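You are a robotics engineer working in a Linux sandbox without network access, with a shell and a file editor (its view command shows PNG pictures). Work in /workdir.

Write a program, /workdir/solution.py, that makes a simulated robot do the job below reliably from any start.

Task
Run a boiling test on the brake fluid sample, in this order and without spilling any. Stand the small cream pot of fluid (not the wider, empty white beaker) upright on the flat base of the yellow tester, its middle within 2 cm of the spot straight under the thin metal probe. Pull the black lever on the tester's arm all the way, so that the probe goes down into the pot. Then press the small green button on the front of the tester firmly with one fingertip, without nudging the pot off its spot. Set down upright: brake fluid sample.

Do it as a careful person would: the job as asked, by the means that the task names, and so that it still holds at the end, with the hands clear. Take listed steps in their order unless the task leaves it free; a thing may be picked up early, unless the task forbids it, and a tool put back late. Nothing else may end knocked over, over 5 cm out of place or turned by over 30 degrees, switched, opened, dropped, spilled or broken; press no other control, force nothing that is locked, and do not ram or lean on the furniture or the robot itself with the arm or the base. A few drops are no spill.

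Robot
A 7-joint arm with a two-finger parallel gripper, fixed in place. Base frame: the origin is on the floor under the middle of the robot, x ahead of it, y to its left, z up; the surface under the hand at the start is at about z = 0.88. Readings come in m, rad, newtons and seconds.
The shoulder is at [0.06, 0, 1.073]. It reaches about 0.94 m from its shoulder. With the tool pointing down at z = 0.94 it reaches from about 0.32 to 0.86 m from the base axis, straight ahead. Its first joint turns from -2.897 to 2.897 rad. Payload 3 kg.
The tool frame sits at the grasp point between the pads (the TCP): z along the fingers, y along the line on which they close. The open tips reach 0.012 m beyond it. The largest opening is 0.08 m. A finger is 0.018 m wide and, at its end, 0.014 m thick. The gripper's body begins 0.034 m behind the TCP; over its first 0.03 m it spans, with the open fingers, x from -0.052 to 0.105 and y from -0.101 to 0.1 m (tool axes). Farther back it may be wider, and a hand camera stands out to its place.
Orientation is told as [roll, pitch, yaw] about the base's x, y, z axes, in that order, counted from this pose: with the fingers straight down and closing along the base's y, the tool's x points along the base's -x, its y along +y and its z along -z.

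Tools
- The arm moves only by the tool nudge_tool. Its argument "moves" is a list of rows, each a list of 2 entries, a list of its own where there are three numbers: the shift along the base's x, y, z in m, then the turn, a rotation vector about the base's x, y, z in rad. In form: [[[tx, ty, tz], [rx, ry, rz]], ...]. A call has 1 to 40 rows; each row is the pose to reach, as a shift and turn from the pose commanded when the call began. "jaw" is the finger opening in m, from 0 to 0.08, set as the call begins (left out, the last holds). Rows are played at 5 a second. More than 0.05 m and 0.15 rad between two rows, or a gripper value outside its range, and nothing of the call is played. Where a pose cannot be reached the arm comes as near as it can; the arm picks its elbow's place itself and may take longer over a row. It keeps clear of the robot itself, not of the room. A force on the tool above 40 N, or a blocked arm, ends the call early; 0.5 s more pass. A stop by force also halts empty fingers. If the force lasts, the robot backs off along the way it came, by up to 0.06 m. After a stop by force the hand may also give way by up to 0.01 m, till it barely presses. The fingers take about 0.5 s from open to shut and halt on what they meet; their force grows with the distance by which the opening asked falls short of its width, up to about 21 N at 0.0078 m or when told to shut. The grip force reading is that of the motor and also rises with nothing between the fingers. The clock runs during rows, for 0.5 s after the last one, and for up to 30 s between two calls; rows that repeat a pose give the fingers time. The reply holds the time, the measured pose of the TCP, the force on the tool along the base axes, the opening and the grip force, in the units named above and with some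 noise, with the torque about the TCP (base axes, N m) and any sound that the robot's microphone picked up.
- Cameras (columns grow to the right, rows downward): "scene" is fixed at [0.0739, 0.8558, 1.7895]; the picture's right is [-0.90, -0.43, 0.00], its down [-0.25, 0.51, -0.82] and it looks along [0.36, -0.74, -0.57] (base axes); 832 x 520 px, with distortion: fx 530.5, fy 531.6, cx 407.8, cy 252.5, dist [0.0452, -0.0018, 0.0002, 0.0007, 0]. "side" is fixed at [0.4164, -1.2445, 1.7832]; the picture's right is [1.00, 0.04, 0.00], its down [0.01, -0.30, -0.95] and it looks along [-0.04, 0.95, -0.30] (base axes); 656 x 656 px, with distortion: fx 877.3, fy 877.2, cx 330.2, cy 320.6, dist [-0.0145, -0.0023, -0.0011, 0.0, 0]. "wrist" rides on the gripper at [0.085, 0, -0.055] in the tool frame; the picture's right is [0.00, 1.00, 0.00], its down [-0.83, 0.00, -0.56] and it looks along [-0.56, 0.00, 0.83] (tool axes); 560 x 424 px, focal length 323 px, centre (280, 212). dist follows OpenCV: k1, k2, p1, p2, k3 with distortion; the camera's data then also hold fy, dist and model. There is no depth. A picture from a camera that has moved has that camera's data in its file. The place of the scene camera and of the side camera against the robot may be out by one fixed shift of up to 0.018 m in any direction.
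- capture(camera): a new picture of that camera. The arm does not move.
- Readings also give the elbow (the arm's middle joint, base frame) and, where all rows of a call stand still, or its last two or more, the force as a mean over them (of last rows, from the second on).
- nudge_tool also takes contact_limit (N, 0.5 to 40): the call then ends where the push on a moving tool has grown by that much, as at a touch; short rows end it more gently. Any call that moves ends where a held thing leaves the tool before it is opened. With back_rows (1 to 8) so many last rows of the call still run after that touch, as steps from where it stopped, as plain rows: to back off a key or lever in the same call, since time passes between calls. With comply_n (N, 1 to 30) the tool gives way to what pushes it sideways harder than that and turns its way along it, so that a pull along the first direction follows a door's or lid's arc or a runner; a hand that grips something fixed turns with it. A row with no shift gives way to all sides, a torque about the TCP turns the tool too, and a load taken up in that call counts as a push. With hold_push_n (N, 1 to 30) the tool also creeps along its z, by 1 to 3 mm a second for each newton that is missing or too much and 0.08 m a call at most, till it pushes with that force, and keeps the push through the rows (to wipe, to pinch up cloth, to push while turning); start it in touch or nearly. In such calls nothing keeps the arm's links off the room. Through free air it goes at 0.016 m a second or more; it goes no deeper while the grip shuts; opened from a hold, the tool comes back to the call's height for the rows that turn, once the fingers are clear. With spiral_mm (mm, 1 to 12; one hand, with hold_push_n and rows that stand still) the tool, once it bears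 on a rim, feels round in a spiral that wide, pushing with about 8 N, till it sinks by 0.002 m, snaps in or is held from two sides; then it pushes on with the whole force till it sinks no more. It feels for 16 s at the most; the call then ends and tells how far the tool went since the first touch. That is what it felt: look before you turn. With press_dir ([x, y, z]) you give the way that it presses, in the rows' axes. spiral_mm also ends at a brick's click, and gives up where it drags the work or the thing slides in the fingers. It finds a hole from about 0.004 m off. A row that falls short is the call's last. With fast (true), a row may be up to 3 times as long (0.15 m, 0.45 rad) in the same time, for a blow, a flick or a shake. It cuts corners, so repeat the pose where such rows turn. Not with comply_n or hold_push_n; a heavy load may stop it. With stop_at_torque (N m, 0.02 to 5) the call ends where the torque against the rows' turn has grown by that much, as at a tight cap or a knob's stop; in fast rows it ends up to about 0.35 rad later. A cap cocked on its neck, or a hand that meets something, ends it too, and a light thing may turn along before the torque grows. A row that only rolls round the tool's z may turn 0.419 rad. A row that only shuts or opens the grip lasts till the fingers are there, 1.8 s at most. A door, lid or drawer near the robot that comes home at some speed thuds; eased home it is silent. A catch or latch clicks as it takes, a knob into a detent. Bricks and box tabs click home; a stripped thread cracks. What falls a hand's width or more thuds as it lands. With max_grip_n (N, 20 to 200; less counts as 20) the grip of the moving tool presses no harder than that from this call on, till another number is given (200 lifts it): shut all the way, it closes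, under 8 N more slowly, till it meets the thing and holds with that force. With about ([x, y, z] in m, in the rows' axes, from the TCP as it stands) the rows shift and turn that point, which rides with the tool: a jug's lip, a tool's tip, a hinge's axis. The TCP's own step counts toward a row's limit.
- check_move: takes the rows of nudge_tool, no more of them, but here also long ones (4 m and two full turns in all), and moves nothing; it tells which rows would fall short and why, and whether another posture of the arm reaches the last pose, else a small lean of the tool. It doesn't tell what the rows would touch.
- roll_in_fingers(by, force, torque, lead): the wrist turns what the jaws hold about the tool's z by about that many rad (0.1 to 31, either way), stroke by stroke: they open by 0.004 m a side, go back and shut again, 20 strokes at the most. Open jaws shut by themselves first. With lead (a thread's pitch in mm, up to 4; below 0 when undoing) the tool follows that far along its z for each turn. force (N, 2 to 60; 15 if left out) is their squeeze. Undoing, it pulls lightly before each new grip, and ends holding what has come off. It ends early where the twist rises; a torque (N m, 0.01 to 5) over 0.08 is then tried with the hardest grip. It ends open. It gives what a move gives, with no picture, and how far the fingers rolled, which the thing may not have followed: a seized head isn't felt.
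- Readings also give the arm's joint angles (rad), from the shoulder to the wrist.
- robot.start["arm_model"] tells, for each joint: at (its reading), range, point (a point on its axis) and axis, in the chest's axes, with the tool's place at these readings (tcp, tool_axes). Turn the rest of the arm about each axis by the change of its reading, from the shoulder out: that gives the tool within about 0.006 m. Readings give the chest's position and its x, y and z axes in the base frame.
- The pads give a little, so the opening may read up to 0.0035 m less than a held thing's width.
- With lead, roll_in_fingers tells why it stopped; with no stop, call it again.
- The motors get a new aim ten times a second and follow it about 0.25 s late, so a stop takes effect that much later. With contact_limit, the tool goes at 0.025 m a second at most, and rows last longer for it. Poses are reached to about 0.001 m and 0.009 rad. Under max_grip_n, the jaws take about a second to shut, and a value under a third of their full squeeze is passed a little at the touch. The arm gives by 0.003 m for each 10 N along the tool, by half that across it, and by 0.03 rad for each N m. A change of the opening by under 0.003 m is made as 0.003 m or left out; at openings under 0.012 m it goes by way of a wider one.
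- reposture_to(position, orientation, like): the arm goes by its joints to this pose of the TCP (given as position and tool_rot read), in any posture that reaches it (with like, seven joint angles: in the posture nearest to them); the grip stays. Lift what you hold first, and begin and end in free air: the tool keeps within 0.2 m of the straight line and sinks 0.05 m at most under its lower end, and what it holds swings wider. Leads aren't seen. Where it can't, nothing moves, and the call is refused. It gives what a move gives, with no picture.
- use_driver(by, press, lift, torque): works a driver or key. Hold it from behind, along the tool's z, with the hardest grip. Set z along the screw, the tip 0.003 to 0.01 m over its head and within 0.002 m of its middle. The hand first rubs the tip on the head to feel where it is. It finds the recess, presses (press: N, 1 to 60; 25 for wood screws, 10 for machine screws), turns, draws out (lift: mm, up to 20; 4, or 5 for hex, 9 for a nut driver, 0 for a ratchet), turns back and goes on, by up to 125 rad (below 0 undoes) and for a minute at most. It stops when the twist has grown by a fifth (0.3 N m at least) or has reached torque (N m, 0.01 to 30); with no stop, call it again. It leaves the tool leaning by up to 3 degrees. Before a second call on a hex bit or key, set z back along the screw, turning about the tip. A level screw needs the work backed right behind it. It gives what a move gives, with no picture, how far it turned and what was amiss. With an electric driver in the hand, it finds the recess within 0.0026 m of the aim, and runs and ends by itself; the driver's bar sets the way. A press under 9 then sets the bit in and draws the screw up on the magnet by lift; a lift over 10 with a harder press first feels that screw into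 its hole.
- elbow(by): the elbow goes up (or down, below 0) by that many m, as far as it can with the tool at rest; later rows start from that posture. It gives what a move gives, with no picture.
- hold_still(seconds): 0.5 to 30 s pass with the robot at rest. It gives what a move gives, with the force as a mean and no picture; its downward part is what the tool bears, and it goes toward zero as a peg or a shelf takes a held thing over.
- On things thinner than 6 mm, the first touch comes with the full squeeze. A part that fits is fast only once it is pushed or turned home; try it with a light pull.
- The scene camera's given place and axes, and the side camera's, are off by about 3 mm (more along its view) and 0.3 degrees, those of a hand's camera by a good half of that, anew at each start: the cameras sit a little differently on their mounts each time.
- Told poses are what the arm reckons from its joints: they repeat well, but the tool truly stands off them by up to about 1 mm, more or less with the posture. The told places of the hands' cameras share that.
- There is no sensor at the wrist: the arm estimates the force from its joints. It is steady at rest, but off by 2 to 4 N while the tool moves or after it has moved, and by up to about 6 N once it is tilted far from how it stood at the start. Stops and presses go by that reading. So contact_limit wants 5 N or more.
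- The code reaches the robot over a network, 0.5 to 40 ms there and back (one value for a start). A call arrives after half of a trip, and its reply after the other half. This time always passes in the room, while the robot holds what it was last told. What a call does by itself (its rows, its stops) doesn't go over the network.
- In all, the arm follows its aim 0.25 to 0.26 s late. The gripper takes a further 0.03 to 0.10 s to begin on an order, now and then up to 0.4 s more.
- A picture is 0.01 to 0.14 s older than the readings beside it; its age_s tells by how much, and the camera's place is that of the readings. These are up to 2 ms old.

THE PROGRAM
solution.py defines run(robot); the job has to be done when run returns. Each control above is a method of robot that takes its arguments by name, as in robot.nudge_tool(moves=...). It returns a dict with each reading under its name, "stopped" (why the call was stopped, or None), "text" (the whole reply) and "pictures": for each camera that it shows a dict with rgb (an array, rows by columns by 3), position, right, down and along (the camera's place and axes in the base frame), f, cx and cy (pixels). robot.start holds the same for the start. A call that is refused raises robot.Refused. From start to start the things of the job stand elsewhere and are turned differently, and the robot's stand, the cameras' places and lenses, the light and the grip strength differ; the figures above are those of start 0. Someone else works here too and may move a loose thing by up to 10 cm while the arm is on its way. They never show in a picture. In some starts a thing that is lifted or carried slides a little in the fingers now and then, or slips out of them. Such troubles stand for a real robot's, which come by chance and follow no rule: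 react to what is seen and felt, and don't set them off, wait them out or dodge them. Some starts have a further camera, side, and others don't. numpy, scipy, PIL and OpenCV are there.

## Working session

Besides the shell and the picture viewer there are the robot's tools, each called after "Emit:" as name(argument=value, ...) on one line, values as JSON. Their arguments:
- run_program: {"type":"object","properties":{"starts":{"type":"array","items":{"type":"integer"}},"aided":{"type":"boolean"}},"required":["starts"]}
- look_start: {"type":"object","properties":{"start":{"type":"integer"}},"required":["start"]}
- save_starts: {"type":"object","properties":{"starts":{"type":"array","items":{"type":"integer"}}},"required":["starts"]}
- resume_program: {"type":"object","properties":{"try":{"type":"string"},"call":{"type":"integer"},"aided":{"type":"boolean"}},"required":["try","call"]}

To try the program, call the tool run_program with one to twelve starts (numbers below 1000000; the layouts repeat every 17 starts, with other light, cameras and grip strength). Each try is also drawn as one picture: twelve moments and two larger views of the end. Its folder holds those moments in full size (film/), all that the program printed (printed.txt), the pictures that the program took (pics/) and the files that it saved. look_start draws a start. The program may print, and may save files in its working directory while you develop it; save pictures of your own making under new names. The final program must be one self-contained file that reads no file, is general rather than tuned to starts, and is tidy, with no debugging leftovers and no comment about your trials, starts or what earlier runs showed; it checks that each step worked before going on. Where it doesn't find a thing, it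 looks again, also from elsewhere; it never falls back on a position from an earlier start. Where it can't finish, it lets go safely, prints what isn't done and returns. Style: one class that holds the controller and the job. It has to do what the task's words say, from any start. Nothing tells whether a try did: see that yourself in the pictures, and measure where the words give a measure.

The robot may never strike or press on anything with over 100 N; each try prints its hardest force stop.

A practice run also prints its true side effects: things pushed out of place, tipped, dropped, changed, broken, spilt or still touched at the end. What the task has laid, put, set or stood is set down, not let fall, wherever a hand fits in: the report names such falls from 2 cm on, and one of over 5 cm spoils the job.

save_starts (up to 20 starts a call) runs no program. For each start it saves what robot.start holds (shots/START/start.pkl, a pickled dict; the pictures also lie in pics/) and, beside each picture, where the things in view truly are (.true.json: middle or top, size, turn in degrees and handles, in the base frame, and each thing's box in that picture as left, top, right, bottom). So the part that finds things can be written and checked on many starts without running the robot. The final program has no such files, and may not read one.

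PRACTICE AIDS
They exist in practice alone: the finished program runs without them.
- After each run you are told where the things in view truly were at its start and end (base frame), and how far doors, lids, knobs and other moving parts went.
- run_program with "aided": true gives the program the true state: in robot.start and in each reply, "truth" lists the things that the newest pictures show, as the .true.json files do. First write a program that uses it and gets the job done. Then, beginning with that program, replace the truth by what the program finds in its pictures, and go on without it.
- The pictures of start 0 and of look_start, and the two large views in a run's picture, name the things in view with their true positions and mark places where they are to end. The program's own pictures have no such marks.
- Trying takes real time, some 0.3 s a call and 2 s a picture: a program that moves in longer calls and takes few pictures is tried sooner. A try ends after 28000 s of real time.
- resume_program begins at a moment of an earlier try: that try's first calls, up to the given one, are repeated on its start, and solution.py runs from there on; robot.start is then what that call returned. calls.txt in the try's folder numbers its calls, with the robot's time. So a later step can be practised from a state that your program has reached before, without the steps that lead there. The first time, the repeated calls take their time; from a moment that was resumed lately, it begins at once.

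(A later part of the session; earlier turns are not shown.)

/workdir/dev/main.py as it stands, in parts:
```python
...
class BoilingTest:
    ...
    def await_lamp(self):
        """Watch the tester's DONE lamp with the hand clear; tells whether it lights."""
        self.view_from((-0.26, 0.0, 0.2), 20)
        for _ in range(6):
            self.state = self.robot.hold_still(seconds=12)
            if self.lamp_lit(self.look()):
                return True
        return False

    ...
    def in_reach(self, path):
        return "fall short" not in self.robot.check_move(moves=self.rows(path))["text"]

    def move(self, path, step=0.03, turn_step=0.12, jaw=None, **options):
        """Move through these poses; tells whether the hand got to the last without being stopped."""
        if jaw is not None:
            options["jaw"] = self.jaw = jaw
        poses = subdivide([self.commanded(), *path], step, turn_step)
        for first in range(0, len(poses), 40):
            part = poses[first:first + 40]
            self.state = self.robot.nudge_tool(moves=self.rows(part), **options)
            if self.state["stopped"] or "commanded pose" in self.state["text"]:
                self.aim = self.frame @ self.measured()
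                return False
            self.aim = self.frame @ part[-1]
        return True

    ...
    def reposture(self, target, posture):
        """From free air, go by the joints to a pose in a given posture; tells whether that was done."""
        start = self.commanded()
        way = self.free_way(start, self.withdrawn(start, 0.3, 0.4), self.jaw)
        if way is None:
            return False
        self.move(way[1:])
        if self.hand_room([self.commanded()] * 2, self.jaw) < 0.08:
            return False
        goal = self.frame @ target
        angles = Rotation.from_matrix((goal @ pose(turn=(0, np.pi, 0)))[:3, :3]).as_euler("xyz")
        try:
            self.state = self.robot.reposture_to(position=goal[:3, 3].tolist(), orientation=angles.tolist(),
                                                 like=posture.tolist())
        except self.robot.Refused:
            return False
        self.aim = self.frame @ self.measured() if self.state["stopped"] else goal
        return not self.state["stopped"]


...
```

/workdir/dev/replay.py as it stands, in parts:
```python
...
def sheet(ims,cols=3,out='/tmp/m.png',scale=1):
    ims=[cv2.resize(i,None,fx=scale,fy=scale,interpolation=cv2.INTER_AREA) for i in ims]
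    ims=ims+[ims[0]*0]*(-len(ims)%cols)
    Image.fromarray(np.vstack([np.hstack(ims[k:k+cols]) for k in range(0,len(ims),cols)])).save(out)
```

Emit:
run_program(starts=[51012,51013,51014,51015,51016], aided=false)

```text
start 51012: the program ran to its end; ended at 137 s after 83 calls; force stops 0; side effects: none; picture: runs/022_start51012/film.png
truly, at the start (base frame, m): brake fluid sample pot middle [0.534, 0.35, 0.908], turned -75.0 degrees; brake fluid tester seat top [0.5, 0.58, 0.97], turned 0.0 degrees; brake fluid tester probe lever middle [0.552, 0.591, 1.288], turned to 0.0 degrees (shut 0.0, open 75.0); brake fluid tester start button middle [0.585, 0.45, 0.935], slid to -0.0 (shut 0.0, open 0.004)
truly, at the end (base frame, m): brake fluid sample pot middle [0.499, 0.579, 0.997], turned -67.0 degrees; brake fluid tester seat top [0.5, 0.58, 0.97], turned 0.0 degrees; brake fluid tester probe lever middle [0.552, 0.557, 1.217], turned to 74.5 degrees (shut 0.0, open 75.0); brake fluid tester start button middle [0.585, 0.45, 0.935], slid to -0.0 (shut 0.0, open 0.004); brake fluid tester probe middle [0.5, 0.58, 1.076], slid to 0.1212 (shut 0.0, open 0.122)
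truly, parts that move: brake fluid tester probe lever turns from 0 (shut) to 75 (open) degrees: 0 at the start, 0 to 74.5 on the way, 74.5 at the end; brake fluid tester start button slides from 0 (shut) to 4 (open) mm: -0 at the start, -0 to 4 on the way, -0 at the end; brake fluid tester probe slides from 0 (shut) to 122 (open) mm: 0 at the start, 0 to 121.2 on the way, 121.2 at the end
Done: the pot stands under the lowered probe and the test has run.

start 51013: the program ran to its end; ended at 125 s after 77 calls; force stops 0; side effects: none; picture: runs/022_start51013/film.png
truly, at the start (base frame, m): brake fluid sample pot middle [0.348, 0.656, 0.908], turned -79.0 degrees; brake fluid tester seat top [0.58, 0.4, 0.97], turned -90.0 degrees; brake fluid tester probe lever middle [0.591, 0.348, 1.288], turned to 0.0 degrees (shut 0.0, open 75.0); brake fluid tester start button middle [0.45, 0.315, 0.935], slid to -0.0 (shut 0.0, open 0.004)
truly, at the end (base frame, m): brake fluid sample pot middle [0.58, 0.402, 0.997], turned -78.0 degrees; brake fluid tester seat top [0.58, 0.4, 0.97], turned -90.0 degrees; brake fluid tester probe lever middle [0.557, 0.348, 1.217], turned to 74.5 degrees (shut 0.0, open 75.0); brake fluid tester start button middle [0.45, 0.315, 0.935], slid to -0.0 (shut 0.0, open 0.004); brake fluid tester probe middle [0.58, 0.4, 1.076], slid to 0.1213 (shut 0.0, open 0.122); sample beaker middle [0.37, 0.85, 0.91], turned 0.0 degrees
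truly, parts that move: brake fluid tester probe lever turns from 0 (shut) to 75 (open) degrees: 0 at the start, 0 to 74.6 on the way, 74.5 at the end; brake fluid tester start button slides from 0 (shut) to 4 (open) mm: -0 at the start, -0 to 4 on the way, -0 at the end; brake fluid tester probe slides from 0 (shut) to 122 (open) mm: 0 at the start, 0 to 121.3 on the way, 121.3 at the end
Done: the pot stands under the lowered probe and the test has run.

start 51014: the program ran to its end; ended at 140 s after 87 calls; force stops 0; side effects: none; picture: runs/022_start51014/film.png
truly, at the start (base frame, m): brake fluid sample pot middle [0.379, 0.616, 0.908], turned -175.0 degrees; brake fluid tester seat top [0.53, 0.55, 0.97], turned -90.0 degrees; brake fluid tester probe lever middle [0.541, 0.498, 1.288], turned to 0.0 degrees (shut 0.0, open 75.0); brake fluid tester start button middle [0.4, 0.465, 0.935], slid to -0.0 (shut 0.0, open 0.004)
truly, at the end (base frame, m): brake fluid sample pot middle [0.53, 0.551, 0.997], turned -175.0 degrees; brake fluid tester seat top [0.53, 0.55, 0.97], turned -90.0 degrees; brake fluid tester probe lever middle [0.507, 0.498, 1.217], turned to 74.5 degrees (shut 0.0, open 75.0); brake fluid tester start button middle [0.4, 0.465, 0.935], slid to -0.0 (shut 0.0, open 0.004); brake fluid tester probe middle [0.53, 0.55, 1.076], slid to 0.1212 (shut 0.0, open 0.122); sample beaker middle [0.32, 0.735, 0.91], turned 0.0 degrees
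truly, parts that move: brake fluid tester probe lever turns from 0 (shut) to 75 (open) degrees: 0 at the start, 0 to 74.5 on the way, 74.5 at the end; brake fluid tester start button slides from 0 (shut) to 4 (open) mm: -0 at the start, -0 to 4 on the way, -0 at the end; brake fluid tester probe slides from 0 (shut) to 122 (open) mm: 0 at the start, 0 to 121.2 on the way, 121.2 at the end
Done: the pot stands under the lowered probe and the test has run.

start 51015: the program ran to its end; ended at 114 s after 68 calls; force stops 0; side effects: none; picture: runs/022_start51015/film.png
truly, at the start (base frame, m): brake fluid sample pot middle [0.366, 0.53, 0.908], turned 54.0 degrees; brake fluid tester seat top [0.58, 0.35, 0.97], turned -90.0 degrees; brake fluid tester probe lever middle [0.591, 0.298, 1.288], turned to 0.0 degrees (shut 0.0, open 75.0); brake fluid tester start button middle [0.45, 0.265, 0.935], slid to -0.0 (shut 0.0, open 0.004)
truly, at the end (base frame, m): brake fluid sample pot middle [0.579, 0.35, 0.997], turned 46.0 degrees; brake fluid tester seat top [0.58, 0.35, 0.97], turned -90.0 degrees; brake fluid tester probe lever middle [0.557, 0.298, 1.217], turned to 74.5 degrees (shut 0.0, open 75.0); brake fluid tester start button middle [0.45, 0.265, 0.935], slid to -0.0 (shut 0.0, open 0.004); brake fluid tester probe middle [0.58, 0.35, 1.076], slid to 0.1213 (shut 0.0, open 0.122)
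truly, parts that move: brake fluid tester probe lever turns from 0 (shut) to 75 (open) degrees: 0 at the start, 0 to 74.6 on the way, 74.5 at the end; brake fluid tester start button slides from 0 (shut) to 4 (open) mm: -0 at the start, -0 to 4 on the way, -0 at the end; brake fluid tester probe slides from 0 (shut) to 122 (open) mm: 0 at the start, 0 to 121.3 on the way, 121.3 at the end
Done: the pot stands under the lowered probe and the test has run.

start 51016: the program ran to its end; ended at 113 s after 67 calls; force stops 0; side effects: none; picture: runs/022_start51016/film.png
truly, at the start (base frame, m): brake fluid sample pot middle [0.273, 0.599, 0.908], turned -117.0 degrees; brake fluid tester seat top [0.53, 0.55, 0.97], turned -90.0 degrees; brake fluid tester probe lever middle [0.541, 0.498, 1.288], turned to 0.0 degrees (shut 0.0, open 75.0); brake fluid tester start button middle [0.4, 0.465, 0.935], slid to -0.0 (shut 0.0, open 0.004)
truly, at the end (base frame, m): brake fluid sample pot middle [0.531, 0.55, 0.997], turned -116.0 degrees; brake fluid tester seat top [0.53, 0.55, 0.97], turned -90.0 degrees; brake fluid tester probe lever middle [0.507, 0.498, 1.217], turned to 74.5 degrees (shut 0.0, open 75.0); brake fluid tester start button middle [0.4, 0.465, 0.935], slid to -0.0 (shut 0.0, open 0.004); brake fluid tester probe middle [0.53, 0.55, 1.076], slid to 0.1212 (shut 0.0, open 0.122)
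truly, parts that move: brake fluid tester probe lever turns from 0 (shut) to 75 (open) degrees: 0 at the start, 0 to 74.5 on the way, 74.5 at the end; brake fluid tester start button slides from 0 (shut) to 4 (open) mm: -0 at the start, -0 to 4 on the way, -0 at the end; brake fluid tester probe slides from 0 (shut) to 122 (open) mm: 0 at the start, 0 to 121.2 on the way, 121.2 at the end
Done: the pot stands under the lowered probe and the test has run.
```

```bash
cd /workdir && python - <<'E'
import sys; sys.path.insert(0,'dev')
from replay import *
for d in sorted(glob.glob('runs/02[12]_*')):
    s=''.join({'nudge_tool':'n','capture':'c','check_move':' ','hold_still':'h','reposture_to':'R'}.get(l.split()[-1],'') for l in open(d+'/calls.txt') if l.strip())
    print(d[-5:],s)
ims=[]
for r in (51001,51006,51010):
    fs=sorted(glob.glob('runs/021_start%d/pics/*wrist.png'%r),key=lambda f:int(f.split('/')[-1].split('_')[0]))
    for f in fs[4:12] if r!=51006 else fs[5:13]:
        im=np.array(Image.open(f).convert('RGB')); cv2.putText(im,'%d %s'%(r,f.split('/')[-1][:3]),(8,50),0,1.6,(255,0,255),4); ims.append(im)
sheet(ims,8,scale=0.36)
E
```

```text
51000 nc nc nc nc ncncnncncncnnnnc nccnnnnnnnnnnnnnnc nc nnnnnnnn nchc nc
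51001 nc nc nc nc ncncnnnnn nc ncncnncncncnnnnc nccnnnnnnnnnnnnnnnc nc nnnnnnnn nchc nc
51002 nc nc nc nc ncncnncncncnnnnc nccnnnnnnnnnnnnnnc nc nnnnnnn nchc nc
51003 nc nc nc nc ncncnncncncnnnnc nccnnnnnnnnnnnnnc nc nnnnnnnnn nchc nc
51004 nc nc nc nc ncncnncncncnnnnc nccnnnnnnnnnnnnnnc nc nnnnnnnnn nchc nc
51005 nc nc nc nc ncncnncncncnnnnc nccnnnnnnnnnnnnnnc nc nnnnnnnn nchc nc
51006 nc nc nc nc nc ncncnnnnn nc nc ncncnncncncnnnnc nccnnnnnnnnnnnnnc nc nc nnnnnnnn nchc nc nc
51007 nc nc nc nc ncncnncncncnnnnc nccnnnnnnnnnnnnnnnc nc nnnnnnnnn nchc nc
51008 nc nc nc nc nc ncncnncncncnnnnc nccnnnnnnnnnnnnnnc nc nc nnnnnnn nchc nc nc
51009 nc nc nc nc ncncnncncncnnnnc nccnnnnnnnnnnnnnnc nc nnnnnnnnnn nchc nc
51010 nc nc nc nc ncncnnnnn nc ncncnncncncnnnnc nccnnnnnnnnnnnnnc nc nnnnnnnn nchc nc
51011 nc nc nc nc nc ncncnncncncnnnnc nccnnnnnnnnnnnnnnc nc nc nnnnnnnn nchc nc nc
51012 nc nc nc nc ncncnncncnnnnc ncncnncncncnnnnc nccnnnnnnnnnnnnnnc nc nnnnnnnnn nchc nc
51013 nc nc nc nc nc ncncnncncncnnnnc nccnnnnnnnnnnnnnnc nc nc nnnnnnnnn nchc nc nc
51014 ncnR nc nc nc ncncnncncncnnnnc ncncnncncncnnnnc nccnnnnnnnnnnnnnnc nc nnnnnnnnn nchc nc
51015 nc nc nc nc ncncnncncncnnnnc nccnnnnnnnnnnnnnnc nc nnnnnnnnn nchc nc
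51016 nc nc nc nc ncncnncncncnnnnc nccnnnnnnnnnnnnnnc nc nnnnnnnn nchc nc
```

View /tmp/m.png

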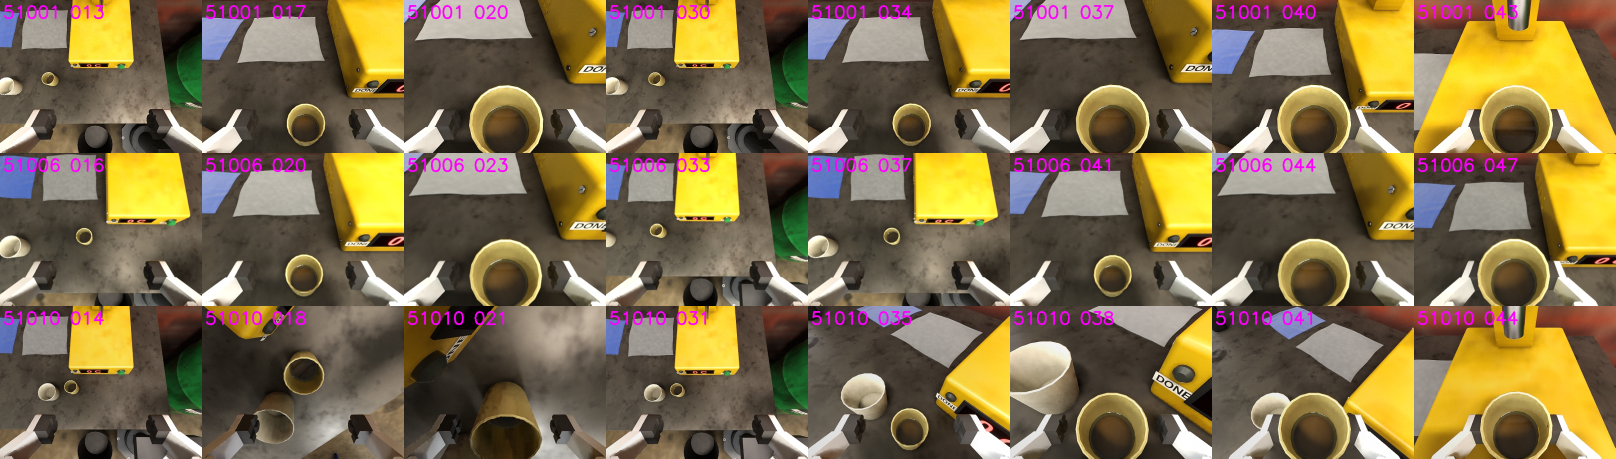

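```bash
cd /workdir && cmp solution.py runs/022_start51016/solution.py && cmp solution.py runs/021_start51000/solution.py && echo "same as tested"; grep -cE "^class " solution.py; grep -nE "truth|harness|open\(" solution.py
```

```text
same as tested
1
```

```bash
cd /workdir && cmp solution.py dev/main_v4.py && echo identical && python3 -m py_compile solution.py && echo compiles && wc -l solution.py
```

```text
identical
compiles
857 solution.py
```

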